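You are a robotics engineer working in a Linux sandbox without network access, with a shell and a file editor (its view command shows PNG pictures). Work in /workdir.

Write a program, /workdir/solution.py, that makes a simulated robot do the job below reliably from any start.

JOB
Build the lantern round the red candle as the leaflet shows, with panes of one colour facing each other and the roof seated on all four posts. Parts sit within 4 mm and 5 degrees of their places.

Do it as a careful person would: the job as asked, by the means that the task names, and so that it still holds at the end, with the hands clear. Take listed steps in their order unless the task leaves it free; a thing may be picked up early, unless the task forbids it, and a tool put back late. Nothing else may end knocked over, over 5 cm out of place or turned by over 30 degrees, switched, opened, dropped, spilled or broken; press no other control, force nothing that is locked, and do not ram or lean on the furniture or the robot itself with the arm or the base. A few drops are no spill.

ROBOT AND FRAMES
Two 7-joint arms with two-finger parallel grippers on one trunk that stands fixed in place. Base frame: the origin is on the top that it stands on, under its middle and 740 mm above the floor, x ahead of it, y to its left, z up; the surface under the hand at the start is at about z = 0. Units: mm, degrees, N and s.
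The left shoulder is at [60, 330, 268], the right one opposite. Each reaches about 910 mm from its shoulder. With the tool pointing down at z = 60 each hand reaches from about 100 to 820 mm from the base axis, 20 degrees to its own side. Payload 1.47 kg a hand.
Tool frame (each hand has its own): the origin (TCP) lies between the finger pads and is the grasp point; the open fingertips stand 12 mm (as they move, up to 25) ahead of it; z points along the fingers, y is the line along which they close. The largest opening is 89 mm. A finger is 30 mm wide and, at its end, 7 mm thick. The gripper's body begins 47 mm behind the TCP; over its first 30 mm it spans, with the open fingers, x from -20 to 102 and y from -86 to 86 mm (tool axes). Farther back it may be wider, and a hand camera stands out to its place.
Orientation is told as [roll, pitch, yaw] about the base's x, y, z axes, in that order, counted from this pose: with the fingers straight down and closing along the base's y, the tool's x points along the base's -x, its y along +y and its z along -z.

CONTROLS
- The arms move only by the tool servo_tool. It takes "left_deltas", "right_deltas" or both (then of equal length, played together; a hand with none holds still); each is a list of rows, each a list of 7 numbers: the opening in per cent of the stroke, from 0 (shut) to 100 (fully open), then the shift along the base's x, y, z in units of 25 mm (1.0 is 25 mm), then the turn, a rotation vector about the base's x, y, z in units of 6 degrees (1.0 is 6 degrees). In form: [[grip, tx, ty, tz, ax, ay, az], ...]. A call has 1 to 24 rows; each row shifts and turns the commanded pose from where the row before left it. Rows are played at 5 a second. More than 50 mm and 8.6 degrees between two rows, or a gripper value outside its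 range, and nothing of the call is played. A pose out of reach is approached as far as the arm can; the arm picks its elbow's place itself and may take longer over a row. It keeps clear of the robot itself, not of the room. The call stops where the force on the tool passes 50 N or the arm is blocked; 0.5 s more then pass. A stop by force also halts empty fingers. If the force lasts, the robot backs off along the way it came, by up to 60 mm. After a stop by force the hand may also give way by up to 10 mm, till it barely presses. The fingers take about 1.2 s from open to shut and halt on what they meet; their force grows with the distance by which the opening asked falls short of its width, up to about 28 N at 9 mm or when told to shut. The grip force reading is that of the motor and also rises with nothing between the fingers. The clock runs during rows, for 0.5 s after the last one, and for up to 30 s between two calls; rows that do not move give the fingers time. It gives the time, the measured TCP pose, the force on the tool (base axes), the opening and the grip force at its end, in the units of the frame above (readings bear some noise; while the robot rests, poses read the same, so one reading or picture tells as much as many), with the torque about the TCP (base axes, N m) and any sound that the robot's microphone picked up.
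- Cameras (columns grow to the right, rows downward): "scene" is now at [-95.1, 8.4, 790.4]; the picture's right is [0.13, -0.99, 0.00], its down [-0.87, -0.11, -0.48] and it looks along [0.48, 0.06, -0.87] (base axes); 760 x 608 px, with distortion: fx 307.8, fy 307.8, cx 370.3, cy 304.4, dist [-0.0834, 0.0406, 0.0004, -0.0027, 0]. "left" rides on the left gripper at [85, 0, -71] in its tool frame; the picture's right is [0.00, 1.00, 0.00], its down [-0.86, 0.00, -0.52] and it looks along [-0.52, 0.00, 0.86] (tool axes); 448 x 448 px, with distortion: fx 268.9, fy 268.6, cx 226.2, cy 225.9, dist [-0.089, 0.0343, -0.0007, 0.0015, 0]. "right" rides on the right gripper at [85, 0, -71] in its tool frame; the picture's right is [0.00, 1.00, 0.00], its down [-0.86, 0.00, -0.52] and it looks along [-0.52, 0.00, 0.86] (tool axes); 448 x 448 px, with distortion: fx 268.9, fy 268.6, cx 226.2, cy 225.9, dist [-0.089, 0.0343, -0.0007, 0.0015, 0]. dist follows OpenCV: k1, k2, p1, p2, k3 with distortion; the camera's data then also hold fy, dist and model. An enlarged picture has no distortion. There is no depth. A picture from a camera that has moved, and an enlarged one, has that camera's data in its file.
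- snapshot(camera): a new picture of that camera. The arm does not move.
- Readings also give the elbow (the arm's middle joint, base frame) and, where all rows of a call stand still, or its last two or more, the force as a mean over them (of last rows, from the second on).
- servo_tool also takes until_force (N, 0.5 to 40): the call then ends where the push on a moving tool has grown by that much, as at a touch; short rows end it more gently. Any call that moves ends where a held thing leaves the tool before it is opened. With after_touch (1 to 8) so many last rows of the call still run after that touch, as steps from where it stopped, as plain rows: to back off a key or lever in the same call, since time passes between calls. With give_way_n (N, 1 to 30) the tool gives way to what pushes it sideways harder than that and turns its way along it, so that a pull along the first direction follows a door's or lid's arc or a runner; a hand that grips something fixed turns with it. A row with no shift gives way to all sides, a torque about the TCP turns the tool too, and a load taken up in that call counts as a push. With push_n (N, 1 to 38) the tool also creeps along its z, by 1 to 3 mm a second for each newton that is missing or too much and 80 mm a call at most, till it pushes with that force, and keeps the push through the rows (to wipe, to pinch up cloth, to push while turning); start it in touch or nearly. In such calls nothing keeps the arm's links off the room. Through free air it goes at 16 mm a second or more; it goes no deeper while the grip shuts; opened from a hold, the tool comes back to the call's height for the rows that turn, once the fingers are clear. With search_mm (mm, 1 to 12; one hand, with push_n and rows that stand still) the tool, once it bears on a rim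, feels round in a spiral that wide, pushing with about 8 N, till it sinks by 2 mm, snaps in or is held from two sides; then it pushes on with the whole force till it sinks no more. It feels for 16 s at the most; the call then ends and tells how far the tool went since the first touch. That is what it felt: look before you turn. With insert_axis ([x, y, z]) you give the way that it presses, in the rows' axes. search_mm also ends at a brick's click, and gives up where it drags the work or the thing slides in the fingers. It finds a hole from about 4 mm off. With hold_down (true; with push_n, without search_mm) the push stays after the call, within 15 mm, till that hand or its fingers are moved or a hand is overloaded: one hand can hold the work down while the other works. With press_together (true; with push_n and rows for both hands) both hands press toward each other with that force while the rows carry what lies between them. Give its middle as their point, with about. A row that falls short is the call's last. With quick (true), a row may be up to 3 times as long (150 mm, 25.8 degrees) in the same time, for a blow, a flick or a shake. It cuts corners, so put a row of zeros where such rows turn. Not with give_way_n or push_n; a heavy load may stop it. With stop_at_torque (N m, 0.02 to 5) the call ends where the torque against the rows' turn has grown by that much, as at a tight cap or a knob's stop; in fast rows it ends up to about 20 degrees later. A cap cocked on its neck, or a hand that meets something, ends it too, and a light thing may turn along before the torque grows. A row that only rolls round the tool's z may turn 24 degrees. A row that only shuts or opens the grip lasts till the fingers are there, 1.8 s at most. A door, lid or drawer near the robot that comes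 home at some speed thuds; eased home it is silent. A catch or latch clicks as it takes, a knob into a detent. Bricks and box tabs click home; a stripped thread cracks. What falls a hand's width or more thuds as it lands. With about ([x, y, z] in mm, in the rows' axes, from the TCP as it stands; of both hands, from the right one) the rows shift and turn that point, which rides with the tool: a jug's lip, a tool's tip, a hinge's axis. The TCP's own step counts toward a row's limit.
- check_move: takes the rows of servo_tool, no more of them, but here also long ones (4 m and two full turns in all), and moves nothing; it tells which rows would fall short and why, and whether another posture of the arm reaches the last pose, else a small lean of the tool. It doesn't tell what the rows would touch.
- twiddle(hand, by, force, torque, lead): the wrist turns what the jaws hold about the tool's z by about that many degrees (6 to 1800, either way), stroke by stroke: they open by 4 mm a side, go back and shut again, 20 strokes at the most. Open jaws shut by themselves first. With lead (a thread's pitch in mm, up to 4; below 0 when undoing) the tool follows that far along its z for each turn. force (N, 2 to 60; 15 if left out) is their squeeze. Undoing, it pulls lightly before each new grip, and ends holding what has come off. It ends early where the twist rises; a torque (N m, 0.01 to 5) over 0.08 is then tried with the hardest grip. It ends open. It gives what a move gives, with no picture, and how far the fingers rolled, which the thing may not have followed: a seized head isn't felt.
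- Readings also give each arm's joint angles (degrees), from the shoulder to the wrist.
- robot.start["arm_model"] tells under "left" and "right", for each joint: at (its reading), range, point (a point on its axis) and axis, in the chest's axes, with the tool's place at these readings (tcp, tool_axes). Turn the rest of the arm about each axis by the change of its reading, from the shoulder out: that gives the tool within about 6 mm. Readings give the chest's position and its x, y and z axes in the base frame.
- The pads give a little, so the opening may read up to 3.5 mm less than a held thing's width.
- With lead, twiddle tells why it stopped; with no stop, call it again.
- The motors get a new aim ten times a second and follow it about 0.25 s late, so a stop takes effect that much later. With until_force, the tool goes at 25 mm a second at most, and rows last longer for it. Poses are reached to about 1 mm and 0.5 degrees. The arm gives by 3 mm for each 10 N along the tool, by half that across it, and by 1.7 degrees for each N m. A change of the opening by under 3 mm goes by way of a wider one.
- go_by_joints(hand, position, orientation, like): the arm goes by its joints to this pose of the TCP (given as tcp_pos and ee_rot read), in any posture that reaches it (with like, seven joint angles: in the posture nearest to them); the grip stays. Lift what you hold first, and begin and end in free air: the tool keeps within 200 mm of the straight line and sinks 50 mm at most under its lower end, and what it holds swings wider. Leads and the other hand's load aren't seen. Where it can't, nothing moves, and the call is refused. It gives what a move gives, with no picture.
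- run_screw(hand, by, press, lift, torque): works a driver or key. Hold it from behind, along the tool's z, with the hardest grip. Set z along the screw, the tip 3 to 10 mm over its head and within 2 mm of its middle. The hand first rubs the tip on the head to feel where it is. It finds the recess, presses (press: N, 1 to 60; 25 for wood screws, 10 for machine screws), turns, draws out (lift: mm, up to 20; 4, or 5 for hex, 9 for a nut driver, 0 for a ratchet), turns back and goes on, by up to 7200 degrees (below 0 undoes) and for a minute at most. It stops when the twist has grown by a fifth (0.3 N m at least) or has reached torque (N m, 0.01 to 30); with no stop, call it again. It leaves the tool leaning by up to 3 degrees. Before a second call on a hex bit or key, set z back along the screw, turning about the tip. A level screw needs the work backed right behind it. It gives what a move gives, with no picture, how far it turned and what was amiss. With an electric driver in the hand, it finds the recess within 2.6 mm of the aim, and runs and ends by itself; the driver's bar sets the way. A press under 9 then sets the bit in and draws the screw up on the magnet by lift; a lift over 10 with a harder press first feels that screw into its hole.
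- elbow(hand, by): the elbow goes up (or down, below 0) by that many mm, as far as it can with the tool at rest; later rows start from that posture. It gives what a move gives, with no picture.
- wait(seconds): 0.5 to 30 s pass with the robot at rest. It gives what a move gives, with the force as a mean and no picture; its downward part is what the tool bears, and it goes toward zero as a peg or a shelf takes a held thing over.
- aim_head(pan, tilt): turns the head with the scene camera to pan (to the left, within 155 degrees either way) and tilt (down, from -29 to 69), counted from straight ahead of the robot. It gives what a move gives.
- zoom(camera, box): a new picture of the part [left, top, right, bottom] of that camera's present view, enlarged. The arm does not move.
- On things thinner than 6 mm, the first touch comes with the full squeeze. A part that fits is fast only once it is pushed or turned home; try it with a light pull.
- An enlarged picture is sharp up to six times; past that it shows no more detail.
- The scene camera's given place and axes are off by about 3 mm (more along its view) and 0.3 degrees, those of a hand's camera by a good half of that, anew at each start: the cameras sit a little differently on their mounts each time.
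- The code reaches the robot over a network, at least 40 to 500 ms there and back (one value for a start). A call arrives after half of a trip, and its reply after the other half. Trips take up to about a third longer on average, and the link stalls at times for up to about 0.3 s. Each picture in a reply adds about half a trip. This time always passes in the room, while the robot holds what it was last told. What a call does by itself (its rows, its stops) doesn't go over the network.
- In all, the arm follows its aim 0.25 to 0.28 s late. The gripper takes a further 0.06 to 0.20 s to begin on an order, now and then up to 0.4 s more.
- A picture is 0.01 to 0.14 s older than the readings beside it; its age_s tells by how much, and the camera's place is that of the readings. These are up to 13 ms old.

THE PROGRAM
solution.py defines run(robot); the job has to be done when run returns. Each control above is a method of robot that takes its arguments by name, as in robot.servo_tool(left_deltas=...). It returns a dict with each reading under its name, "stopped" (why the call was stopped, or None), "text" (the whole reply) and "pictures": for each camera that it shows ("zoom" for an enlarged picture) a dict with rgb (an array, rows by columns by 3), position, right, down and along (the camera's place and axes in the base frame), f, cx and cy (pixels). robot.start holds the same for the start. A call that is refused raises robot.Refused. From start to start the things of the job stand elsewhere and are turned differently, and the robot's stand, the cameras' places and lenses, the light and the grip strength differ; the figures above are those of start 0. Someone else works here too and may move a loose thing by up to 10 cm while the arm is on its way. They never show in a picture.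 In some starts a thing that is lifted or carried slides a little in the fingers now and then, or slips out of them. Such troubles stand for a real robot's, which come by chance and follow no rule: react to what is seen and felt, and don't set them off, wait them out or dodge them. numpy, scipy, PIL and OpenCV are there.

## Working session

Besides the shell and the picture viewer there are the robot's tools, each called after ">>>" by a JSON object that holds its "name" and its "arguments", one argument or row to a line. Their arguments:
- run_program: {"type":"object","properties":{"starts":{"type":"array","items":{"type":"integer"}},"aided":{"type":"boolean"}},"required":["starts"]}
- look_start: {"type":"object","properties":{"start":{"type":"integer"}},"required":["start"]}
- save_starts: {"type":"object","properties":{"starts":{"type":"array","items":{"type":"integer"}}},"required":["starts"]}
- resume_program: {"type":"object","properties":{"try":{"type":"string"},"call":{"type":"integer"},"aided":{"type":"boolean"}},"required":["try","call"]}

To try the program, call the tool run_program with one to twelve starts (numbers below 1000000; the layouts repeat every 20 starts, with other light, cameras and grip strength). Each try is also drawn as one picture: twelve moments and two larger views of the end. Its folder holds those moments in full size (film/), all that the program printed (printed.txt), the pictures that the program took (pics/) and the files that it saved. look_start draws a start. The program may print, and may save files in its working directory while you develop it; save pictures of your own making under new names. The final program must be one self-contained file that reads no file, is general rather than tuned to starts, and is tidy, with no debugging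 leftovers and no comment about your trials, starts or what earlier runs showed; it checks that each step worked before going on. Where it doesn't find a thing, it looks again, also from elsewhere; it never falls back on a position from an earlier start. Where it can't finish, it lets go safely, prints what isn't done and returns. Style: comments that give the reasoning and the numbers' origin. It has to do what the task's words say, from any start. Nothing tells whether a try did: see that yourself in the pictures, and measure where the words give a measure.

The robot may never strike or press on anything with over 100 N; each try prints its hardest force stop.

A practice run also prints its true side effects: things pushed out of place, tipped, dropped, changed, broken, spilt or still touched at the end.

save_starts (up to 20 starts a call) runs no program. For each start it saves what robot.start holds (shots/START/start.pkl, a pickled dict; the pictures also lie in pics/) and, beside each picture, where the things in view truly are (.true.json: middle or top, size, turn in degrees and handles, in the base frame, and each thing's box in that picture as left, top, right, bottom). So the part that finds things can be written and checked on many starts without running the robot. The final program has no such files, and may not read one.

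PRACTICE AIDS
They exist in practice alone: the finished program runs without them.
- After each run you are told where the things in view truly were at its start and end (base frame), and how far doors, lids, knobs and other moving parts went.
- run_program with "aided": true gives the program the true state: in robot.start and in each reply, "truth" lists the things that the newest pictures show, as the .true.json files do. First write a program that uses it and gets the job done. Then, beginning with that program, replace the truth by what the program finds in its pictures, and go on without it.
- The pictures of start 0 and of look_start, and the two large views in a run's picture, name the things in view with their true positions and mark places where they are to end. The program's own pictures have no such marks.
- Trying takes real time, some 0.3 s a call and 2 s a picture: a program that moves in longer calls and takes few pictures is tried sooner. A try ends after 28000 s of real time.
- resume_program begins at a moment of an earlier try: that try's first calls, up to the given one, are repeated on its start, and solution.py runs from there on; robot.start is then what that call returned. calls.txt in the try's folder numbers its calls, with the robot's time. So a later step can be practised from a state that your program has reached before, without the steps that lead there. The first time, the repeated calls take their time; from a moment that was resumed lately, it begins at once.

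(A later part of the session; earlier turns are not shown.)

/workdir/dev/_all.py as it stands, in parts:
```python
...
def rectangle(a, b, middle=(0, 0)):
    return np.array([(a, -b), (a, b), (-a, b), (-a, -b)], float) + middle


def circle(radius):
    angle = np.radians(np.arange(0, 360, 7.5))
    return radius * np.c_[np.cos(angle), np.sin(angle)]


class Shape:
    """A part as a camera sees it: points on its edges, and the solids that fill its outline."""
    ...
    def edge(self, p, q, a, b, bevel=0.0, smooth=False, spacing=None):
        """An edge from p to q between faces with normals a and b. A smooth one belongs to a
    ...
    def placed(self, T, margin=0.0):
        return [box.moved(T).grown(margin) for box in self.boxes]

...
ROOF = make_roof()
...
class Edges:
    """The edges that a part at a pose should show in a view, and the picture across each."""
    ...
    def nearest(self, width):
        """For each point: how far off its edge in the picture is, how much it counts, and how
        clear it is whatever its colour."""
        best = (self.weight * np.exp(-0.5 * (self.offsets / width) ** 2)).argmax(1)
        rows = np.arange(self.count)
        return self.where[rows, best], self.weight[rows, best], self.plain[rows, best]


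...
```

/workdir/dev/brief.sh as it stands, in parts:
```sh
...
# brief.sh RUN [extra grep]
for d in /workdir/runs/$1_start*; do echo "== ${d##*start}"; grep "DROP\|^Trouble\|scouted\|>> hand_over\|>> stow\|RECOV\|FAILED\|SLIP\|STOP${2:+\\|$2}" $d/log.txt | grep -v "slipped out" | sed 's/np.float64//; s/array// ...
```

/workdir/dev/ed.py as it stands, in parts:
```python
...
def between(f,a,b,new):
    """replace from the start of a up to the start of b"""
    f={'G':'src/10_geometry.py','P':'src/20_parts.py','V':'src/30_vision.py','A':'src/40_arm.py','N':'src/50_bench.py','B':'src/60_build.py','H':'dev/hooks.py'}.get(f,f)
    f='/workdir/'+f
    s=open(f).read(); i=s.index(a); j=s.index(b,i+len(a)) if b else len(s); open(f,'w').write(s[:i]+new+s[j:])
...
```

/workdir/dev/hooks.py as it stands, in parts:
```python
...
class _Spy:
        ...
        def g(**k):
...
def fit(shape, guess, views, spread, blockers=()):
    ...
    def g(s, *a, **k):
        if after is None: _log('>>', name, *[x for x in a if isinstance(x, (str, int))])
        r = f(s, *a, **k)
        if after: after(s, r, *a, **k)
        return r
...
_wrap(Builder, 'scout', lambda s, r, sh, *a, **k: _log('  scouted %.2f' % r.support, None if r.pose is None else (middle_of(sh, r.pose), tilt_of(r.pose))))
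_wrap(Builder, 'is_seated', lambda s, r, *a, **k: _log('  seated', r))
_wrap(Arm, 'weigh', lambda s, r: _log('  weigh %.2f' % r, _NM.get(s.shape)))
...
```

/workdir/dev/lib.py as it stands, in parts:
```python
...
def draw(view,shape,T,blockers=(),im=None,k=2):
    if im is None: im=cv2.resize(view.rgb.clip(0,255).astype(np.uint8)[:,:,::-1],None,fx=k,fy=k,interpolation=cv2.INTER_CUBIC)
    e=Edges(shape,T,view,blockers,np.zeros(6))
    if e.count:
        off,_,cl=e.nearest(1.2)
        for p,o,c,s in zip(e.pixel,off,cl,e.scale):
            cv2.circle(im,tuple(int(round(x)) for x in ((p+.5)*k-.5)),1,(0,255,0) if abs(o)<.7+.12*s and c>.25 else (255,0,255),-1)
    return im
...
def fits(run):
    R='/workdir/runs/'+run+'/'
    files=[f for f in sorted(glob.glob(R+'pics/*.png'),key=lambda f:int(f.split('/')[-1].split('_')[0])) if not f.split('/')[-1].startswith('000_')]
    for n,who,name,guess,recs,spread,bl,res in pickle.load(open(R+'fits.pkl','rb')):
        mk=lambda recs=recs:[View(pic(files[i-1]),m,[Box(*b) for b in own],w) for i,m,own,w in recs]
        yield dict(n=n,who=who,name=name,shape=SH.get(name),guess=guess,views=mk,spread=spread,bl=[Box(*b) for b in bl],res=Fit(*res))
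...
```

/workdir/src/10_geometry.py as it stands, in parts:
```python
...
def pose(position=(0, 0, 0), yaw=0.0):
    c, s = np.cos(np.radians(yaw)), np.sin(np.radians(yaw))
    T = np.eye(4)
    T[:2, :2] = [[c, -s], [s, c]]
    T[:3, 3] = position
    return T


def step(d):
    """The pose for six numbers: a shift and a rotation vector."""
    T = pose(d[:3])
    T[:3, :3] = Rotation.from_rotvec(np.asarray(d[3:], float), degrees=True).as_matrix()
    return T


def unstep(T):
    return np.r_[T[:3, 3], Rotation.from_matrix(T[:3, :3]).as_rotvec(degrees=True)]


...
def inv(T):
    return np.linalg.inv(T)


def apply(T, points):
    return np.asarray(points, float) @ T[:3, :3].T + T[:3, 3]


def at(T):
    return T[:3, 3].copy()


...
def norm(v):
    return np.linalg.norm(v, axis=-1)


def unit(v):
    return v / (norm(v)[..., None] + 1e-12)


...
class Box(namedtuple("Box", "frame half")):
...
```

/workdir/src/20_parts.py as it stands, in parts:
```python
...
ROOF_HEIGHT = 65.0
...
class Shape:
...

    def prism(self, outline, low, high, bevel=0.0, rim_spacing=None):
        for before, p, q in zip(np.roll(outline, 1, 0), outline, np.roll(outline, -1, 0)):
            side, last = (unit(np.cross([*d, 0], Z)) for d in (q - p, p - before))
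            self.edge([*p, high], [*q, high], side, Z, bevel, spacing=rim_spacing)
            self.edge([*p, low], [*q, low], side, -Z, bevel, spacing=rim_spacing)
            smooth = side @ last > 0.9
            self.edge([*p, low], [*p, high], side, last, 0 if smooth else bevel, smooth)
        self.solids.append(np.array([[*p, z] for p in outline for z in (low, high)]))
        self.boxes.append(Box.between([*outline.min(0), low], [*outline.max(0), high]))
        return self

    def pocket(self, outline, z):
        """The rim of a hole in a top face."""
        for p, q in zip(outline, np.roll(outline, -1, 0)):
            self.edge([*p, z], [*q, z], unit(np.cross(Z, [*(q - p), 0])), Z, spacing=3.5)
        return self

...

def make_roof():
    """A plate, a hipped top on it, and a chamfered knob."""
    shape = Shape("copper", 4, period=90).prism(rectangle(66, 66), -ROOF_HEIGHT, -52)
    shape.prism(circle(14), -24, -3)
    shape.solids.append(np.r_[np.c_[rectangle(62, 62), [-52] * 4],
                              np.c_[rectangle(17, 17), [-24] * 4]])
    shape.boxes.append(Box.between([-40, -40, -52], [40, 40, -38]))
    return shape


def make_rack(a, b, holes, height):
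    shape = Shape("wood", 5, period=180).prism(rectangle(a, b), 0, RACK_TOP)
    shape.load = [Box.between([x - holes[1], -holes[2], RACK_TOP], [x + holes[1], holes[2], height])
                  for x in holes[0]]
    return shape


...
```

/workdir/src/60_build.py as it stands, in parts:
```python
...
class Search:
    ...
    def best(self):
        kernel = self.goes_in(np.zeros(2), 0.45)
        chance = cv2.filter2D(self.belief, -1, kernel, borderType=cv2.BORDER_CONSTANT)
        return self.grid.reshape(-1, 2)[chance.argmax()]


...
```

```bash
cd /workdir; cat > /tmp/r1.py <<'E'
import sys; sys.path.insert(0,'/workdir/dev')
from lib import *
ims=[]
for run,n in (('036_start58',478),('036_start58',751),('036_start58',471),('036_start42',None),('035_start50',None),('036_start55',None)):
    F=[f for f in fits(run) if f['name']=='roof' and (f['n']==n if n else f['who']=='check_hold')]
    v=F[0]['views']()[0]
    im=(255*(v.rgb/255).clip(0,1)**0.6).astype(np.uint8)[:,:,::-1]
    ims.append(cv2.resize(im,(660,660),interpolation=cv2.INTER_CUBIC))
cv2.imwrite('/tmp/m.png',np.vstack([np.hstack(ims[:3]),np.hstack(ims[3:])]))
E
python3 /tmp/r1.py
```

```text
(no output)
```

View /tmp/m.png

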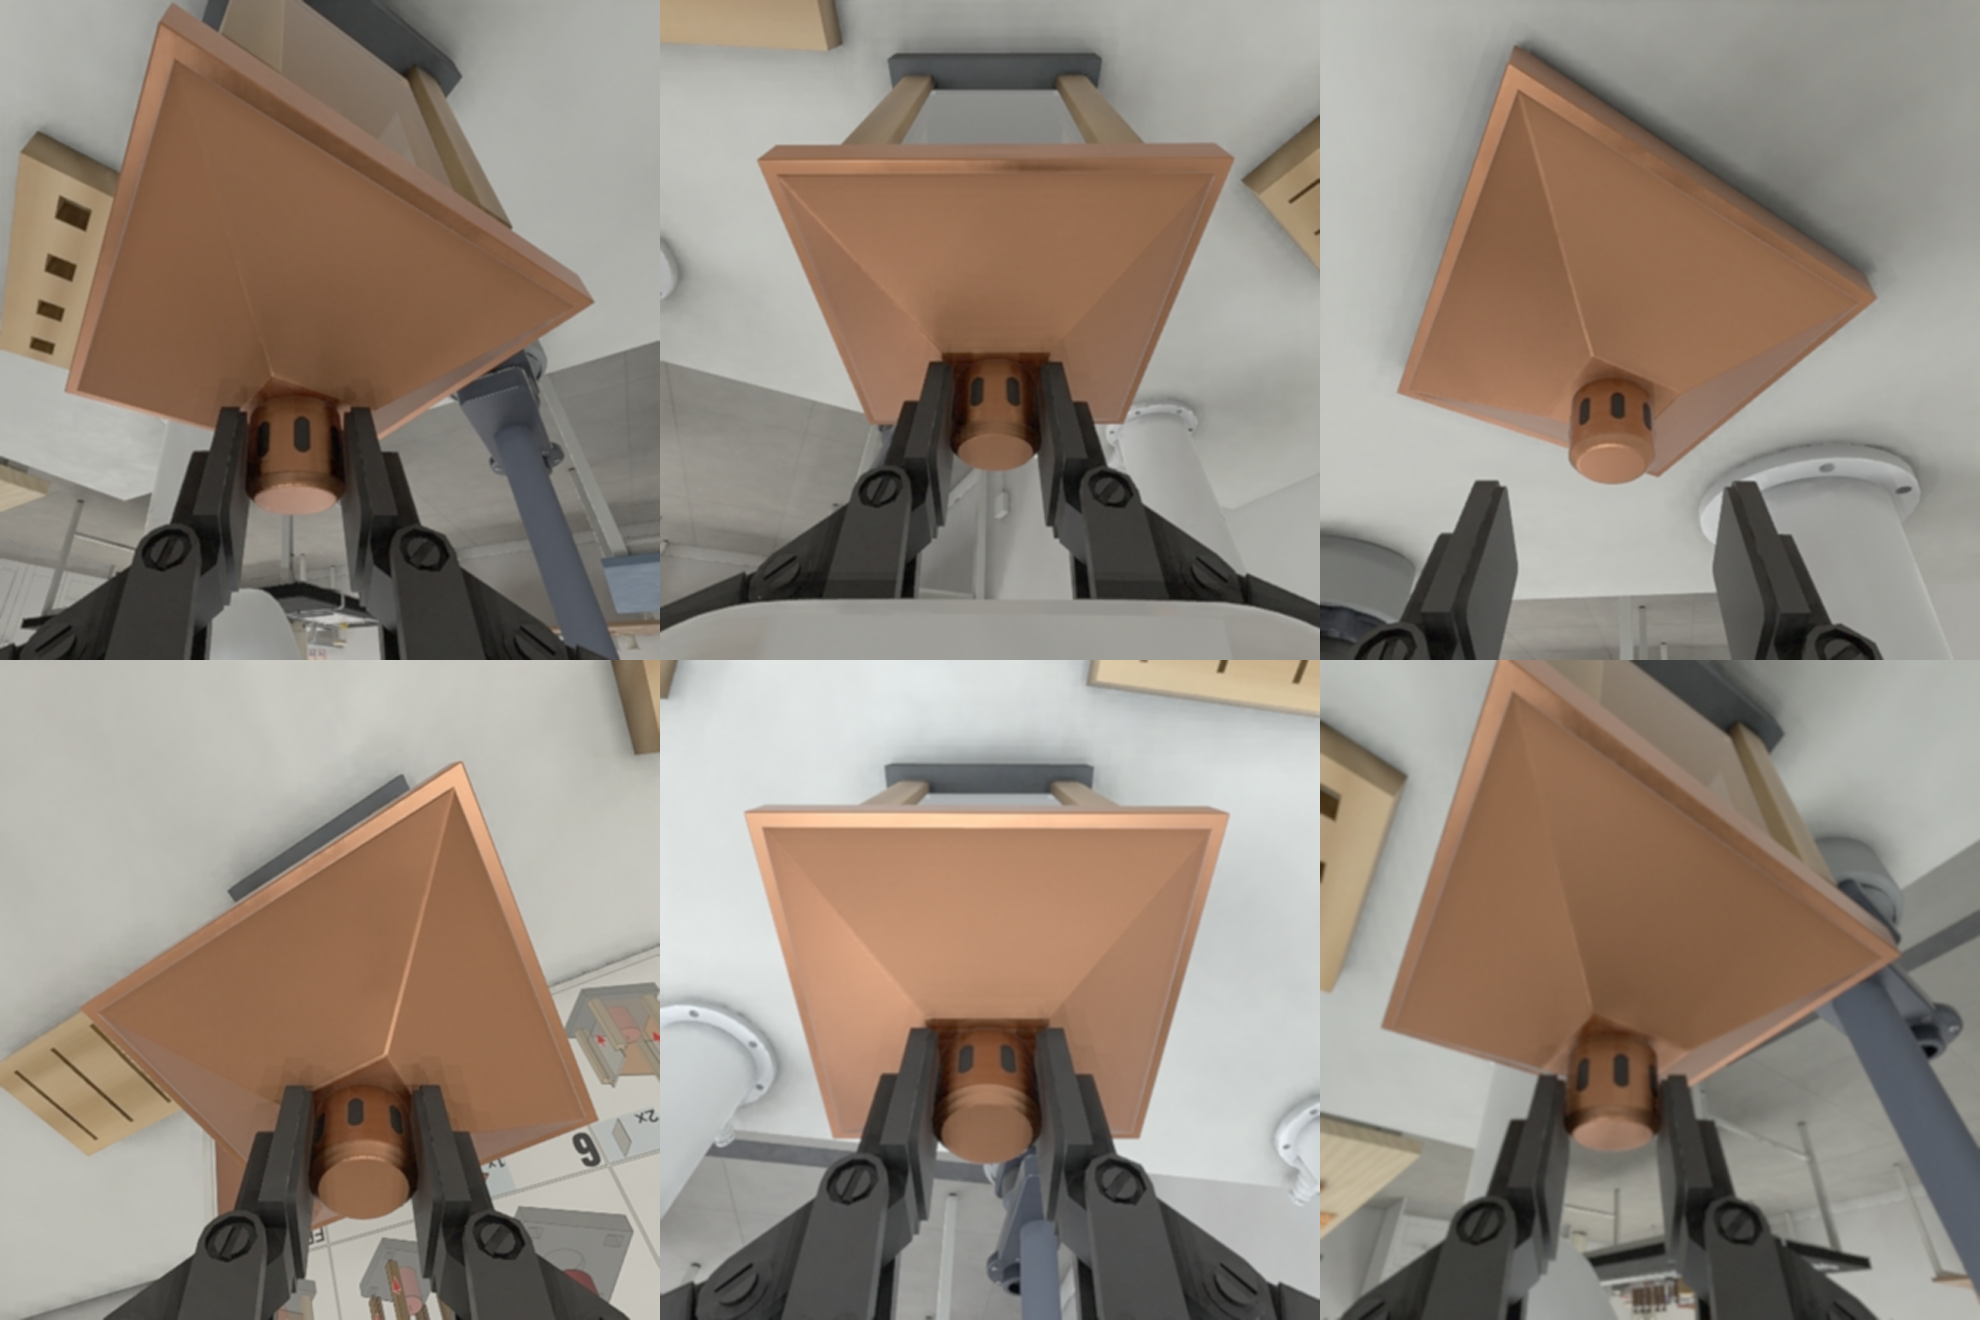

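```bash
cd /workdir; cat > /tmp/r2.py <<'E'
import sys; sys.path.insert(0,'/workdir/dev')
from lib import *
V=[]
for R in sorted(glob.glob('/workdir/runs/03[56]_start*')):
    run=R.split('/')[-1]
    F=[f for f in fits(run) if f['name']=='roof' and f['who'] in('<genexpr>','is_seated') and f['res'].support>0.8]
    seen=set()
    for f in F[::-1]:
        if f['n'] in seen: continue
        seen.add(f['n']); V.append((f['views']()[0],f['res'].pose))
print(len(V))
def score(sh):
    sh.boxes=ROOF.boxes
    t=0;n=0
    for v,T in V:
        e=Edges(sh,T,v,[],np.zeros(6))
        if e.count:
            off,_,pl=e.nearest(1.0); t+=(pl*np.exp(-.5*(off/.6)**2)).sum(); n+=e.count
    return t/max(n,1)
def ring(o,z):
    s=Shape(None,4)
    for p,q in zip(o,np.roll(o,-1,0)): s.edge([*p,z],[*q,z],unit(np.cross([*(q-p),0],Z)+Z*2),Z)
    return s
for z in (-53,-52.5,-52,-51.5,-51,-50): print('plate top',z,' '.join('%.2f'%score(ring(rectangle(b,b),z)) for b in (65,65.5,66,66.5)))
for z in (-53,-52,-51,-50): print('base',z,' '.join('%.2f'%score(ring(rectangle(b,b),z)) for b in np.arange(59.5,63.6,.5)))
for z in (-28,-27,-26,-25,-24,-23,-22): print('top',z,' '.join('%.2f'%score(ring(rectangle(b,b),z)) for b in np.arange(13,19.1,1)))
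for z in (-1,-.5,0,.5,1): print('knob top',z,' '.join('%.2f'%score(ring(circle(b),z)) for b in np.arange(10,13.1,.5)))
for z in (-6,-5,-4,-3,-2,-1): print('knob rim',z,' '.join('%.2f'%score(ring(circle(b),z)) for b in np.arange(13,15.1,.5)))
E
python3 /tmp/r2.py
```

```text
36
plate top -53 0.04 0.22 0.41 0.55
plate top -52.5 0.05 0.25 0.66 0.56
plate top -52 0.10 0.40 0.82 0.39
plate top -51.5 0.22 0.58 0.67 0.23
plate top -51 0.35 0.57 0.44 0.18
plate top -50 0.33 0.30 0.24 0.16
base -53 0.05 0.04 0.04 0.11 0.27 0.44 0.29 0.27 0.17
base -52 0.04 0.03 0.05 0.17 0.36 0.46 0.40 0.17 0.04
base -51 0.03 0.05 0.14 0.28 0.38 0.40 0.32 0.07 0.02
base -50 0.08 0.15 0.23 0.27 0.28 0.29 0.22 0.15 0.16
top -28 0.17 0.22 0.33 0.24 0.18 0.11 0.09
top -27 0.17 0.17 0.31 0.22 0.28 0.10 0.09
top -26 0.18 0.14 0.18 0.33 0.38 0.12 0.07
top -25 0.17 0.17 0.12 0.26 0.41 0.19 0.04
top -24 0.27 0.21 0.13 0.15 0.52 0.16 0.07
top -23 0.26 0.22 0.16 0.17 0.31 0.24 0.10
top -22 0.19 0.24 0.20 0.17 0.21 0.19 0.17
knob top -1 0.18 0.30 0.26 0.22 0.25 0.22 0.24
knob top -0.5 0.18 0.27 0.40 0.39 0.25 0.21 0.19
knob top 0 0.21 0.29 0.49 0.48 0.25 0.18 0.14
knob top 0.5 0.22 0.44 0.48 0.38 0.28 0.17 0.12
knob top 1 0.27 0.41 0.42 0.32 0.27 0.21 0.13
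knob rim -6 0.13 0.10 0.15 0.20 0.25
knob rim -5 0.20 0.16 0.21 0.22 0.21
knob rim -4 0.25 0.36 0.27 0.23 0.25
knob rim -3 0.21 0.37 0.52 0.34 0.16
knob rim -2 0.20 0.31 0.46 0.36 0.15
knob rim -1 0.24 0.22 0.18 0.19 0.21
```

```bash
cd /workdir; cp -r src dev/src_v3; cat > /tmp/e1.py <<'E'
import sys; sys.path.insert(0,'/workdir/dev')
from ed import *
between(P,'    def prism(self','    def pocket(self','''    def prism(self, outline, low, high, bevel=0.0, rim_spacing=None, taper=1.0):
        """A piece whose top is `taper` times its base. One that stands on another has no
        underside."""
        base, top = (np.c_[outline * k, [z] * len(outline)] for k, z in ((1, low), (taper, high)))
        sides = unit(np.cross(np.roll(base, -1, 0) - base, top - base))
        for i, side in enumerate(sides):
            j, last = (i + 1) % len(sides), sides[i - 1]
            self.edge(top[i], top[j], side, Z, bevel, spacing=rim_spacing)
            self.edge(base[i], base[j], side, side if self.solids else -Z, bevel, spacing=rim_spacing)
            smooth = side @ last > 0.9
            self.edge(base[i], top[i], side, last, 0 if smooth else bevel, smooth)
        self.solids.append(np.r_[base, top])
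        box = np.r_[base, top] if taper == 1 else np.r_[base * [0, 0, 1], (base + top) / 2]
        self.boxes.append(Box.between(box.min(0), box.max(0)))
        return self

''')
between(P,'def make_roof','def make_rack','''def make_roof():
    """A plate, a hipped top that leaves a ledge round it, and a chamfered knob."""
    shape = Shape("copper", 4, period=90).prism(rectangle(66, 66), -ROOF_HEIGHT, -52)
    shape.prism(rectangle(62, 62), -52, -24, taper=17 / 62)
    return shape.prism(circle(14), -24, -2.6).pocket(circle(11.3), 0)


''')
E
cat dev/ed.py; python3 /tmp/e1.py; grep -n "def prism" -A22 src/20_parts.py | tail -8; grep -n "boxes\b\|solids" src/*.py | grep -v "^src/20" | cut -c1-150
```

```text
def sub(f,a,b,n=1):
    f={'G':'src/10_geometry.py','P':'src/20_parts.py','V':'src/30_vision.py','A':'src/40_arm.py','N':'src/50_bench.py','B':'src/60_build.py','H':'dev/hooks.py'}.get(f,f)
    f='/workdir/'+f
    s=open(f).read(); assert s.count(a)>=1,(f,a); assert n==0 or s.count(a)==1,('many',f,a); open(f,'w').write(s.replace(a,b))
def between(f,a,b,new):
    """replace from the start of a up to the start of b"""
    f={'G':'src/10_geometry.py','P':'src/20_parts.py','V':'src/30_vision.py','A':'src/40_arm.py','N':'src/50_bench.py','B':'src/60_build.py','H':'dev/hooks.py'}.get(f,f)
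    f='/workdir/'+f
    s=open(f).read(); i=s.index(a); j=s.index(b,i+len(a)) if b else len(s); open(f,'w').write(s[:i]+new+s[j:])
G,P,V,A,N,B,H,S='G','P','V','A','N','B','H','src/35_stray.py'
66-
67-    def pocket(self, outline, z):
68-        """The rim of a hole in a top face."""
69-        for p, q in zip(outline, np.roll(outline, -1, 0)):
70-            self.edge([*p, z], [*q, z], unit(np.cross(Z, [*(q - p), 0])), Z, spacing=3.5)
71-        return self
72-
73-    def placed(self, T, margin=0.0):
src/30_vision.py:6:    """A camera's geometry. `mount` corrects its stated pose; `blockers` are boxes known to stand
src/30_vision.py:104:def outline(view, solids, origin, size):
src/30_vision.py:105:    """Convex solids drawn into a window of the picture."""
src/30_vision.py:107:    for corners in solids:
src/30_vision.py:124:    inside = outline(view, [apply(T, s) for s in shape.solids], origin, size)
src/30_vision.py:194:        if len(shape.boxes) > 1:
src/40_arm.py:32:def finger_boxes(opening):
src/40_arm.py:50:def hand_boxes(opening):
src/40_arm.py:51:    return [*finger_boxes(opening), *HAND_BODY, HAND_CAMERA]
src/40_arm.py:55:    return apply(hand, np.vstack([box.corners() for box in hand_boxes(opening)]))
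src/40_arm.py:110:        return [box.moved(self.pose) for box in finger_boxes(self.width + 0.6) + HAND_BODY]
src/40_arm.py:314:        return View(picture, self.mount, [MAST, *self.robot_boxes()], self.white)
src/40_arm.py:316:    def robot_boxes(self):
src/50_bench.py:81:        boxes = [box for key in self.placed if key != but and (but or key[0] is not PANE)
src/50_bench.py:84:            boxes += arm.shape.placed(arm.part(), 0.2 if arm.shape is PANE else 1.5)
src/50_bench.py:85:        return boxes
src/50_bench.py:99:        boxes = [box for shape, T in self.things(but) for box in shape.placed(T)]
src/50_bench.py:100:        boxes += [Box.along(arm.shoulder, arm.shoulder + 330 * Z, 42) for arm in self.arms]
src/50_bench.py:101:        return np.vstack([box.dots() for box in [*boxes, *TRUNK, MAST]])
src/50_bench.py:113:        room = min(box.moved(hand).distance(near).min(initial=20) for box in hand_boxes(opening))
src/50_bench.py:220:        blockers = self.arms[0].robot_boxes()
src/60_build.py:377:        obstacles = np.vstack([box.moved(giver.pose).dots() for box in hand_boxes(giver.width)])
```

```bash
cd /workdir; cat > /tmp/r3.py <<'E'
import sys; sys.path.insert(0,'/workdir/dev')
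from lib import *
import time
from multiprocessing import Pool
def job(run):
    out=[]
    try: F=[f for f in fits(run) if f['name']=='roof' and f['who']=='check_hold']
    except OSError: return out
    ns=sorted({f['n'] for f in F})[:2]
    for n in ns:
        f=[f for f in F if f['n']==n][0]; V=f['views']()
        old=[g for g in F if g['n']==n]; old=max(old,key=lambda g:g['res'].support)['res']
        # the hand from the camera
        cam=pose([-85,0,71]); cam[:3,:3]=Rotation.from_matrix(np.array([[0,1,0],[.86,0,.52],[.52,0,-.86]]).T).as_matrix()
        hand=V[0].stated@inv(cam)
        hold=inv(hand)@f['guess']
        R=[]
        for a,al,dn in itertools.product((0,-4,4,8),(0,-4,4),(0,-5)):
            r=fit(ROOF,hand@step([al,0,dn,0,a,0])@hold,V,f['spread']); R.append((r,(a,al,dn)))
        first=R[0][0]
        R.sort(key=lambda r:-r[0].support); best=R[0][0]
        bot=lambda T:apply(T,[[0,0,-65],[48,48,-65],[-48,48,-65],[48,-48,-65]])
        err=lambda T:norm((bot(T)-bot(best.pose))[:,:2]).max()
        wrong=[r.support for r,_ in R if err(r.pose)>1.5]; right=[r.support for r,_ in R if err(r.pose)<=.8]
        out.append('%s %3d best %.2f right %2d min %.2f wrong %.2f | first %.2f err %.1f | old %.2f err %.1f | moved %s'%(run,n,best.support,len(right),min(right),max(wrong+[0]),first.support,err(first.pose),old.support,err(old.pose),unstep(inv(hand)@best.pose@inv(hold)).round(1)))
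    return out
runs=[R.split('/')[-1] for R in sorted(glob.glob('/workdir/runs/03[56]_start*'))]
with Pool(2) as p:
    for o in p.imap(job,runs): print('\n'.join(o),flush=True)
E
time python3 /tmp/r3.py
```

```text
035_start40 531 best 0.74 right 16 min 0.61 wrong 0.57 | first 0.72 err 0.1 | old 0.73 err 0.1 | moved [-0.  -0.5 -0.3  0.3  5.   1.2]
035_start40 536 best 0.75 right 17 min 0.48 wrong 0.50 | first 0.75 err 0.1 | old 0.73 err 0.1 | moved [ 0.7  1.   0.4 -0.4 -0.4  0.3]
035_start41 495 best 0.46 right  2 min 0.41 wrong 0.42 | first 0.33 err 7.6 | old 0.59 err 4.3 | moved [ 2.3 -0.   1.4  1.1 11.   1.8]
035_start41 500 best 0.69 right 14 min 0.47 wrong 0.53 | first 0.66 err 0.2 | old 0.72 err 0.6 | moved [ 5.5 -1.2 -0.6  0.2  1.4  0.9]
035_start43 498 best 0.82 right 17 min 0.78 wrong 0.51 | first 0.79 err 0.1 | old 0.75 err 0.2 | moved [ 1.3 -1.2 -3.4 -0.1  0.2  0.2]
035_start43 503 best 0.76 right 15 min 0.74 wrong 0.57 | first 0.75 err 0.0 | old 0.78 err 0.3 | moved [-0.5  0.2 -0.   0.   0.3 -0.1]
035_start44 538 best 0.75 right 15 min 0.74 wrong 0.63 | first 0.74 err 0.0 | old 0.70 err 2.0 | moved [-1.3 -0.4 -5.6 -0.7  0.4 -2.7]
035_start44 543 best 0.75 right 15 min 0.64 wrong 0.56 | first 0.75 err 0.0 | old 0.68 err 1.9 | moved [-0.6  0.3  0.8  0.6  0.4 -0. ]
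035_start45 460 best 0.81 right 14 min 0.77 wrong 0.60 | first 0.77 err 0.1 | old 0.66 err 2.7 | moved [ 0.2 -0.5  0.3  0.1  0.4  0.2]
035_start45 465 best 0.76 right 13 min 0.72 wrong 0.55 | first 0.73 err 0.1 | old 0.69 err 0.4 | moved [-1.9 -0.4  0.2  0.3  0.2  0. ]
035_start46 501 best 0.72 right 14 min 0.71 wrong 0.48 | first 0.71 err 0.1 | old 0.78 err 0.0 | moved [ 1.1 -0.   0.3 -0.2  0.  -0.1]
035_start46 506 best 0.70 right 12 min 0.68 wrong 0.51 | first 0.69 err 0.1 | old 0.76 err 0.0 | moved [-0.2 -0.3  0.8  0.  -0.2 -0. ]
035_start47 496 best 0.80 right 15 min 0.63 wrong 0.55 | first 0.79 err 0.0 | old 0.79 err 0.1 | moved [-0.  -0.8  0.3 -0.2  0.7  0.4]
035_start47 501 best 0.81 right 13 min 0.72 wrong 0.58 | first 0.79 err 0.0 | old 0.70 err 0.3 | moved [ 0.3 -0.1  0.1  0.  -0.   0.1]
035_start49 489 best 0.82 right 17 min 0.56 wrong 0.53 | first 0.76 err 0.2 | old 0.68 err 2.9 | moved [ 3.4  0.3 -0.6 -0.1  0.6  0.1]
035_start49 494 best 0.78 right 14 min 0.62 wrong 0.51 | first 0.75 err 0.1 | old 0.70 err 1.7 | moved [-0.6 -0.1 -0.1 -0.1  0.7  0.7]
035_start50 531 best 0.72 right 16 min 0.71 wrong 0.56 | first 0.72 err 0.0 | old 0.77 err 0.2 | moved [ 0.1  1.3 -0.1 -0.2  0.   0.2]
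035_start50 536 best 0.72 right 13 min 0.71 wrong 0.55 | first 0.71 err 0.0 | old 0.81 err 0.2 | moved [-0.5 -0.5  0.2 -0.1  0.2 -0.1]
035_start51 528 best 0.75 right 20 min 0.74 wrong 0.54 | first 0.75 err 0.0 | old 0.83 err 0.1 | moved [-1.4 -0.7 -2.4  0.   0.   0.6]
035_start51 533 best 0.72 right 12 min 0.71 wrong 0.59 | first 0.71 err 0.0 | old 0.79 err 0.1 | moved [ 0.2  0.6  0.4 -0.   0.  -0. ]
036_start42 461 best 0.76 right 16 min 0.67 wrong 0.57 | first 0.76 err 0.0 | old 0.69 err 0.9 | moved [-0.8 -0.8  0.5 -0.5 -0.   0. ]
036_start42 466 best 0.78 right 17 min 0.52 wrong 0.51 | first 0.78 err 0.0 | old 0.79 err 0.1 | moved [-0.9  0.2  0.2 -0.  -0.2 -0.3]
036_start48 470 best 0.70 right 15 min 0.68 wrong 0.51 | first 0.69 err 0.0 | old 0.71 err 0.1 | moved [ 1.1 -0.1  0.1  0.   0.4  0.2]
036_start48 475 best 0.71 right 16 min 0.69 wrong 0.52 | first 0.69 err 0.1 | old 0.72 err 0.1 | moved [-0.5  0.   0.1 -0.   0.2  0.1]
036_start52 540 best 0.78 right 14 min 0.65 wrong 0.51 | first 0.76 err 0.0 | old 0.72 err 0.3 | moved [ 0.8  1.7  0.4 -0.1  0.4  0.1]
036_start52 545 best 0.80 right 15 min 0.75 wrong 0.58 | first 0.77 err 0.0 | old 0.73 err 0.3 | moved [-0.1 -0.6  0.1  0.   0.4  0. ]
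036_start53 459 best 0.76 right 20 min 0.74 wrong 0.46 | first 0.75 err 0.0 | old 0.76 err 0.0 | moved [ 0.   0.7  0.3 -0.3 -0.2  0.1]
036_start53 464 best 0.76 right 20 min 0.72 wrong 0.47 | first 0.73 err 0.1 | old 0.75 err 0.1 | moved [ 0.5  0.2  0.1  0.1 -0.3 -0. ]
036_start54 498 best 0.84 right 16 min 0.72 wrong 0.55 | first 0.78 err 0.2 | old 0.76 err 0.2 | moved [ 0.1  0.7  0.5 -0.3  0.3  0.1]
036_start54 503 best 0.82 right 14 min 0.79 wrong 0.65 | first 0.79 err 0.2 | old 0.71 err 2.9 | moved [-0.2 -0.3  0.3  0.2  0.   0.2]
036_start55 494 best 0.79 right 13 min 0.57 wrong 0.49 | first 0.63 err 0.0 | old 0.82 err 0.1 | moved [-2.9 -1.3 -6.  -1.  -0.  -2.8]
036_start55 499 best 0.78 right 15 min 0.78 wrong 0.58 | first 0.78 err 0.0 | old 0.74 err 3.5 | moved [ 0.  -0.3  0.6  0.1 -0.2 -0.1]
036_start56 552 best 0.83 right 13 min 0.81 wrong 0.65 | first 0.82 err 0.0 | old 0.81 err 0.1 | moved [-1.1  1.  -0.6 -0.1 -0.3 -0.1]
036_start56 557 best 0.83 right 13 min 0.81 wrong 0.67 | first 0.82 err 0.0 | old 0.69 err 4.2 | moved [-0.1  0.1  0.3 -0.1 -0.4  0.1]

036_start58 478 best 0.79 right 17 min 0.79 wrong 0.62 | first 0.79 err 0.0 | old 0.77 err 0.2 | moved [ 0.2 -0.8 -0.5 -0.2 -0.1 -0.2]
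036_start58 483 best 0.79 right 15 min 0.64 wrong 0.59 | first 0.79 err 0.0 | old 0.66 err 4.3 | moved [-0.3 -0.3  0.5  0.3 -0.1  0.1]

real	2m21.369s
user	3m55.778s
sys	0m14.399s
```

```bash
cd /workdir; cat > /tmp/r4.py <<'E'
import sys; sys.path.insert(0,'/workdir/dev')
from lib import *
from collections import defaultdict
D=defaultdict(list)
for R in sorted(glob.glob('/workdir/runs/03[356]_start*')+glob.glob('/workdir/runs/028_start*')):
    run=R.split('/')[-1]
    try: F=[f for f in fits(run) if f['name']=='roof' and f['who']!='check_hold']
    except OSError: continue
    for f in F:
        r=fit(ROOF,f['guess'],f['views'](),f['spread'],f['bl'])
        D[f['who']].append((f['res'].support,r.support,norm(at(r.pose)-at(f['res'].pose)),run[-2:],f['n']))
for k,v in D.items():
    print(k,len(v)); print(' '.join('%.2f>%.2f(%.1f)'%x[:3] for x in sorted(v)[:34]))
E
python3 /tmp/r4.py; cat dev/t_find.py | head -40; sed -n 95,168p src/35_stray.py
```

```text
recognise 63
0.12>0.08(3.5) 0.13>0.09(2.5) 0.13>0.14(2.4) 0.13>0.10(3.7) 0.13>0.12(0.4) 0.13>0.12(9.9) 0.13>0.11(6.4) 0.13>0.12(1.0) 0.13>0.18(5.0) 0.14>0.14(1.8) 0.14>0.11(1.9) 0.15>0.12(0.9) 0.15>0.11(2.4) 0.17>0.13(4.1) 0.17>0.15(0.4) 0.17>0.13(1.8) 0.18>0.17(2.3) 0.18>0.13(9.2) 0.18>0.13(4.1) 0.18>0.19(1.0) 0.20>0.16(1.0) 0.21>0.17(1.3) 0.21>0.17(1.1) 0.22>0.14(0.8) 0.25>0.18(0.7) 0.26>0.19(0.5) 0.26>0.20(8.9) 0.30>0.24(5.9) 0.55>0.86(5.2) 0.57>0.85(5.4) 0.67>0.48(3.7) 0.81>0.77(0.9) 0.85>0.80(0.9) 0.85>0.84(1.7)
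<genexpr> 132
0.03>0.04(1.3) 0.08>0.06(8.0) 0.10>0.07(0.1) 0.12>0.09(0.4) 0.14>0.08(12.4) 0.18>0.12(1.0) 0.41>0.44(4.7) 0.48>0.43(0.2) 0.49>0.39(0.3) 0.50>0.47(0.7) 0.54>0.45(0.2) 0.55>0.47(0.1) 0.57>0.43(1.1) 0.59>0.85(4.5) 0.59>0.46(0.4) 0.61>0.73(4.5) 0.67>0.73(0.4) 0.67>0.72(0.3) 0.68>0.72(0.4) 0.69>0.72(0.3) 0.71>0.74(0.6) 0.72>0.75(0.2) 0.72>0.75(0.2) 0.73>0.74(0.1) 0.73>0.73(0.4) 0.73>0.73(0.4) 0.74>0.69(0.1) 0.74>0.73(0.1) 0.75>0.69(0.1) 0.75>0.73(0.1) 0.75>0.74(0.1) 0.76>0.72(0.2) 0.76>0.72(0.2) 0.76>0.73(0.2)
is_seated 28
0.67>0.72(0.3) 0.67>0.63(0.2) 0.77>0.80(0.2) 0.78>0.81(0.6) 0.79>0.82(0.4) 0.79>0.87(0.1) 0.80>0.85(0.4) 0.82>0.80(0.1) 0.82>0.77(0.2) 0.82>0.74(0.4) 0.83>0.84(0.2) 0.83>0.81(0.5) 0.83>0.82(0.2) 0.85>0.85(0.4) 0.85>0.84(0.2) 0.87>0.84(0.3) 0.87>0.84(0.3) 0.87>0.83(0.1) 0.90>0.83(0.3) 0.90>0.88(0.2) 0.91>0.84(0.2) 0.91>0.90(0.3) 0.92>0.85(0.2) 0.92>0.82(0.4) 0.92>0.85(0.1) 0.92>0.89(0.2) 0.92>0.88(0.2) 0.97>0.87(0.2)
from lib import *
import time
names=sys.argv[1].split(','); only=[int(a) for a in sys.argv[2:]]
TN={'post':'grooved post','pane':'pane','candle':'pillar candle','roof':'roof'}
for d in drops():
    if d['name'] not in names or (only and d['start'] not in only): continue
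    v=d['views'](); shape=d['shape']; t=time.time()
    mid=lambda T: apply(T,[0,0,-LENGTH[shape]/2+4.5*(shape is CANDLE)])
    known=[mid(T) for s,T in d['things'] if s is shape]
    tr=[x for x in d['truth'] if TN[d['name']] in x['name'] and 'centre' in x and 'block' not in x['name'] and all(norm(np.array(x['centre'])-k)>8 for k in known)]
    err=lambda T:min([norm(mid(T)-x['centre']) for x in tr]+[999])
    f=pick_out(shape,v,d['things'],d['near'],220,lambda T:True); t=time.time()-t
    g=pick_out(shape,v,d['things'],middle_of(shape,f.pose),45,lambda T:True)
    print(d['start'],d['name'],'%.1fs'%t,[(x['centre'],x['tilt']) for x in tr][-1],*['| fit %.2f n%d tilt %.0f err %.1f'%(f.support,f.count,tilt_of(f.pose),err(f.pose)) for f in (f,g)],pane_colour(g.pose,v,[]) if shape is PANE else '',flush=True)
    if shape is PANE: print('     others',[pane_colour(T,v,[]) for s,T in d['things'] if s is PANE])
    frame = WIRES[shape][0] - centre
    body = np.vstack([frame * [1, 1, share] for share in (1, 0.6, 0.2)])

    def sunk(turns, places):
        points = body @ turns.as_matrix().transpose(0, 2, 1) + places[:, None]
        return (floor(points) - points[..., 2]).max(1)

    def score(turns, places):
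        corners = frame @ turns.as_matrix().transpose(0, 2, 1) + places[:, None]
        return np.mean([c.scores(corners) for c in clues], 0) \
            - 0.01 * np.maximum(sunk(turns, places) - 1, 0)

    def mixed(*values):
        return np.choose(random.integers(len(values), size=20000), values)

    def batch():
        # It stands, lies or leans, mostly on a whole edge, and on the ground as a rule.
        yaw, lean, roll, lift = random.uniform(0, 1, (4, 20000)) * [[360], [90], [360], [POST_TOP]]
        turns = Rotation.from_euler("ZXZ", np.c_[yaw, mixed(0, 90, lean, lean),
                                                 mixed(0, 0, 90, roll)], degrees=True)
        places = middle + random.normal(0, radius / 2.2, (20000, 3))
        places[:, 2] += sunk(turns, places) + mixed(0, 0, 0, FOOT_TOP, lift)
        return np.c_[turns.as_quat(), places, score(turns, places)]

    # The best go on by random steps, as long as these better them. A row is turn, place, score.
    rows = None
    for width, keep, rounds in ((7, 3000, 30), (4.5, 800, 70), (3, 200, 150), (1.8, 60, 200)):
        for c in clues:
            c.focus(width)
        if rows is None:
            rows = np.vstack([batch() for _ in range(80 // len(frame))])
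        rows = rows[np.argsort(-rows[:, 7])[:keep]]
        rows[:, 7] = -np.inf
        for k in range(rounds):
            change = random.normal(size=(keep, 6)) * (random.random((keep, 6)) < 0.5)
            change *= width * random.choice([0.3, 0.6, 1.2], (keep, 1)) * (k > 0)
            turns = Rotation.from_rotvec(change[:, 3:], degrees=True) * Rotation.from_quat(rows[:, :4])
            places = rows[:, 4:7] + change[:, :3]
            tried = np.c_[turns.as_quat(), places, score(turns, places)]
            rows = np.where(tried[:, 7:] > rows[:, 7:], tried, rows)
    rows = rows[np.argsort(-rows[:, 7])]
    return [(row[7], step(np.r_[row[4:7], Rotation.from_quat(row[:4]).as_rotvec(degrees=True)])
             @ pose(-centre))
            for k, row in enumerate(rows) if norm(rows[:k, 4:7] - row[4:7]).min(initial=9) > 4]


def pane_colour(T, views, blockers):
    """An amber pane tints all that is behind it; a frosted one leaves some of it grey."""
    face = apply(T, np.mgrid[-32:33:16, 0:1, -105:-14:15].reshape(3, -1).T)
    tints = [view.tint_at(point[None])[1]
             for view in views for point in face[view.shows(face, blockers)]
             if abs(unit(at(view.frame) - point) @ T[:3, 1]) > 0.15]
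    return "amber" if tints and np.percentile(tints, 35) > 0.16 else "frosted"


def opaque(things):
    return [box for shape, T in things if shape is not PANE for box in shape.placed(T, -0.5)]


def pick_out(shape, views, things, middle, radius, fitting, guesses=()):
    """The best fit of a part that is none of the known things and whose pose is `fitting`."""
    blockers = opaque(things)
    spread = (2, 2, 2, 2, 2, {POST: 8, CANDLE: 0}.get(shape, 2))
    tries = likely_poses(shape, views, things, middle, radius)[:8]
    tries += [(tries[0][0], T) for T in guesses]
    if shape is ROOF:                      # its plate looks the same from below
        tries += [(score, T @ pose(-117 * Z) @ turn(X, 180)) for score, T in tries[:3]]
    fits = [(score, fit(shape, T, views, spread, blockers)) for score, T in tries]
    fits = [(score + found.support, found) for score, found in fits
            if found.count > 40 * len(views) and fitting(found.pose)
            and all(norm(middle_of(shape, found.pose) - middle_of(shape, T)) > 10
                    for other, T in things if other is shape)]
    return max(fits, key=lambda r: r[0], default=(0, Fit(None, 0.0, 0, None)))[1]
```

```bash
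cd /workdir; sed -i "s/print(k,len(v)); print.*/print(k,[(round(a,2),round(b,2),round(c,1),d,e) for a,b,c,d,e in sorted(v) if .35<b<.7 or .35<a<.65])/" /tmp/r4.py; python3 /tmp/r4.py | sed 's/np.float64//g'; cd dev; python3 t_find.py roof 2>&1 | cut -c1-170
```

```text
recognise [((0.55), (0.86), (5.2), '13', 20), ((0.57), (0.85), (5.4), '13', 23), ((0.67), (0.48), (3.7), '55', 21)]
<genexpr> [((0.41), (0.44), (4.7), '41', 486), ((0.48), (0.43), (0.2), '55', 484), ((0.49), (0.39), (0.3), '43', 488), ((0.5), (0.47), (0.7), '23', 469), ((0.54), (0.45), (0.2), '52', 531), ((0.55), (0.47), (0.1), '51', 519), ((0.57), (0.43), (1.1), 't8', 617), ((0.59), (0.85), (4.5), '54', 489), ((0.59), (0.46), (0.4), '58', 742), ((0.61), (0.73), (4.5), '40', 523), ((0.74), (0.69), (0.1), '46', 492), ((0.75), (0.69), (0.1), '46', 492), ((0.77), (0.69), (0.1), '48', 460), ((0.77), (0.69), (0.1), '48', 460)]
is_seated [((0.67), (0.63), (0.2), '48', 483)]
0 roof 13.2s ([178.0, -214.0, 33.0], 0) | fit 0.91 n627 tilt 180 err 51.9 | fit 0.91 n627 tilt 180 err 51.9 
3 roof 17.4s ([296.0, 50.0, 63.0], 32) | fit 0.82 n792 tilt 147 err 51.5 | fit 0.82 n792 tilt 147 err 51.5 
5 roof 13.4s ([226.0, -92.0, 44.0], 11) | fit 0.89 n756 tilt 169 err 52.4 | fit 0.89 n756 tilt 169 err 52.4 
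6 roof 15.5s ([217.0, -219.0, 33.0], 0) | fit 0.87 n756 tilt 180 err 51.8 | fit 0.87 n756 tilt 180 err 51.8 
8 roof 15.7s ([172.0, -179.0, 33.0], 0) | fit 0.86 n827 tilt 179 err 52.2 | fit 0.86 n827 tilt 179 err 52.2 
9 roof 13.3s ([181.0, -191.0, 33.0], 0) | fit 0.92 n665 tilt 180 err 52.0 | fit 0.91 n665 tilt 180 err 52.0 
10 roof 12.2s ([301.0, -142.0, 33.0], 0) | fit 0.90 n684 tilt 180 err 52.3 | fit 0.90 n684 tilt 180 err 52.3 
11 roof 12.9s ([215.0, -158.0, 33.0], 0) | fit 0.87 n828 tilt 180 err 52.6 | fit 0.88 n828 tilt 180 err 52.6 
12 roof 13.6s ([223.0, -147.0, 33.0], 0) | fit 0.94 n756 tilt 179 err 52.1 | fit 0.95 n756 tilt 179 err 52.1 
```

```bash
cd /workdir; cat > /tmp/e2.py <<'E'
import sys; sys.path.insert(0,'/workdir/dev')
from ed import *
between(P,'    def pocket(self','    def placed(self','''    def pocket(self, outline, z, face=Z):
        """The rim of a hole in a level face."""
        for p, q in zip(outline, np.roll(outline, -1, 0)):
            self.edge([*p, z], [*q, z], unit(np.cross(Z, [*(q - p), 0])), face, spacing=3.5)
        return self

''')
E
python3 /tmp/e2.py; sed -n 1,94p src/35_stray.py; cat > /tmp/r5.py <<'E'
import sys; sys.path.insert(0,'/workdir/dev')
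from lib import *
ims=[]
for run,n in (('036_start55',21),('035_start41',495),('035_start41',486)):
    f=[f for f in fits(run) if f['name']=='roof' and f['n']==n][0]; V=f['views']()
    r=fit(ROOF,f['guess'],V,f['spread'],f['bl']); print(r.support,r.count,unstep(inv(f['guess'])@r.pose))
    ims.append(cv2.resize(draw(V[0],ROOF,r.pose),(700,640)))
cv2.imwrite('/tmp/m.png',np.hstack(ims))
E
python3 /tmp/r5.py
```

```text
# ----------------------------------------------------------------------------------------------
# A part that has fallen may lie in any pose. A wire frame of it is tried in a great many against
# the edges that nothing else accounts for.
# ----------------------------------------------------------------------------------------------

def wire(rim, *heights):
    """The corners of a prism, and its edges as pairs of them."""
    n, corners = len(rim), np.array([[*p, z] for z in heights for p in rim], float)
    edges = [(i, i + 1 if (i + 1) % n else i + 1 - n) for i in range(len(corners))]
    return corners, edges + [(i - n, i) for i in range(n, len(corners))]


WIRES = {CANDLE: wire(circle(26)[::6], -CANDLE_HEIGHT, 0),
         POST: wire(rectangle(9, 9), -POST_LENGTH, 0),
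         PANE: wire(rectangle(PANE_WIDTH / 2, 0)[1:3], -PANE_HEIGHT, 0),
         ROOF: wire(rectangle(66, 66), -ROOF_HEIGHT, -52)}


class Clues:
    """The edges in a view, sorted by direction and by whether known things account for them."""

    BINS = 8

    def __init__(self, view, shape, things):
        self.view, (self.corners, edges) = view, WIRES[shape]
        self.edges = sorted({tuple(sorted(edge)) for edge in edges})
        self.scale = view.focal[0] / view.frame[2, 3]          # pixels a millimetre, at the table
        self.paint = view.mask(shape.paint) if shape.paint else None
        self.field = None
        # In the logarithm of the colour, an edge is as strong in shade as in light.
        slopes = np.array([cv2.Sobel(np.log(view.rgb + 20), cv2.CV_32F, *d) for d in ((1, 0), (0, 1))])
        strongest = np.hypot(*slopes).argmax(2)[None, ..., None]
        across, down = np.take_along_axis(slopes, strongest, 3)[..., 0]
        rows, columns = np.nonzero(cv2.Canny(np.int16(1000 * across), np.int16(1000 * down), 50, 110))
        pixels, bins = np.c_[columns, rows], self.bin(np.stack([-down, across], -1)[rows, columns])
        known, ahead = (view.project(np.vstack([apply(T, s.samples[:, :3] + d * s.samples[:, 3:6])
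                                                for s, T in things])) for d in (0, 1))
        fresh = self.distances(known, self.bin(ahead - known))[bins, rows, columns] > 3.5
        self.fresh, self.any = self.distances(pixels[fresh], bins[fresh]), self.distances(pixels, bins)

    def bin(self, direction):
        angle = np.arctan2(direction[:, 1], direction[:, 0])
        return np.round(angle * self.BINS / np.pi).astype(int) % self.BINS

    def cell(self, pixels):
        return tuple(np.int32(pixels + 0.5).clip(0, self.view.size - 1).T[::-1])

    def distances(self, pixels, bins):
        """For each direction, how far (mm) each pixel is from one of these that has about that."""
        marks = np.ones((self.BINS, *self.view.size[::-1]), np.uint8)
        for spill in (-1, 0, 1):
            marks[((bins + spill) % self.BINS, *self.cell(pixels))] = 0
        return np.array([cv2.distanceTransform(m, cv2.DIST_L2, 3) for m in marks]) / self.scale

    def focus(self, width):
        """Sets how near (mm) an edge has to be. Where edges are dense, one counts for less."""
        field = np.maximum(1 / (1 + (self.fresh / width) ** 2), 0.4 / (1 + (self.any / width) ** 2))
        self.field = field - 0.7 * np.array([cv2.blur(f, (61, 61)) for f in field])
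        self.field[:, [0, -1]] = self.field[:, :, [0, -1]] = 0

    def scores(self, corners):
        """How well each of many wire frames lies on edges, and on its paint."""
        pixels = np.float32(self.view.project(corners)).transpose(1, 0, 2).copy()
        found = []
        for i, j in self.edges:
            side, count = pixels[j] - pixels[i], int(norm(self.corners[j] - self.corners[i]) / 25) + 1
            bins = self.bin(side)
            found += [self.field[(bins, *self.cell(pixels[i] + side * (k + 0.5) / count))]
                      for k in range(count)]
        bare = 0 if self.paint is None else np.mean(
            [1 - self.paint[self.cell(p)] for p in 0.7 * pixels + 0.3 * pixels.mean(0)], 0)
        return np.mean(found, 0) - 0.3 * bare


def ground(things, middle):
    """A function that tells the height of the table and the blocks, holes and all, under points."""
    grid = np.mgrid[-350:351:2, -350:351:2, 0:1].reshape(3, -1).T + middle * [1, 1, 0]
    heights = np.zeros(len(grid))
    for shape, T in things:
        if shape in RACKS.values():
            heights[shape.placed(T)[0].distance(grid + 15 * Z) < -3] = RACK_TOP
            for box in shape.load:
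                heights[box.moved(T).distance(grid + 60 * Z) < 1] = RACK_FLOOR
    heights = heights.reshape(351, 351)
    return lambda points: heights[tuple(np.moveaxis(
        np.int32((points[..., :2] - middle[:2]) / 2 + 175.5).clip(0, 350), -1, 0))]


def likely_poses(shape, views, things, middle, radius):
    """(score, pose) for where the part may lie within a radius of `middle`, the best first."""
    random = np.random.default_rng(abs(int(views[0].rgb.sum())))
    clues, floor = [Clues(view, shape, things) for view in views], ground(things, middle)
    centre = WIRES[shape][0].mean(0)
0.47535596933187296 332 [-2.77  0.4  -4.53 -0.04 -0.06 -0.6 ]
0.32662192393736017 411 [-0.75  1.33 -0.97 -3.26 -4.99 -0.5 ]
0.44352044352044345 546 [ 1.74 -0.96 -0.   -0.    0.   -0.18]
```

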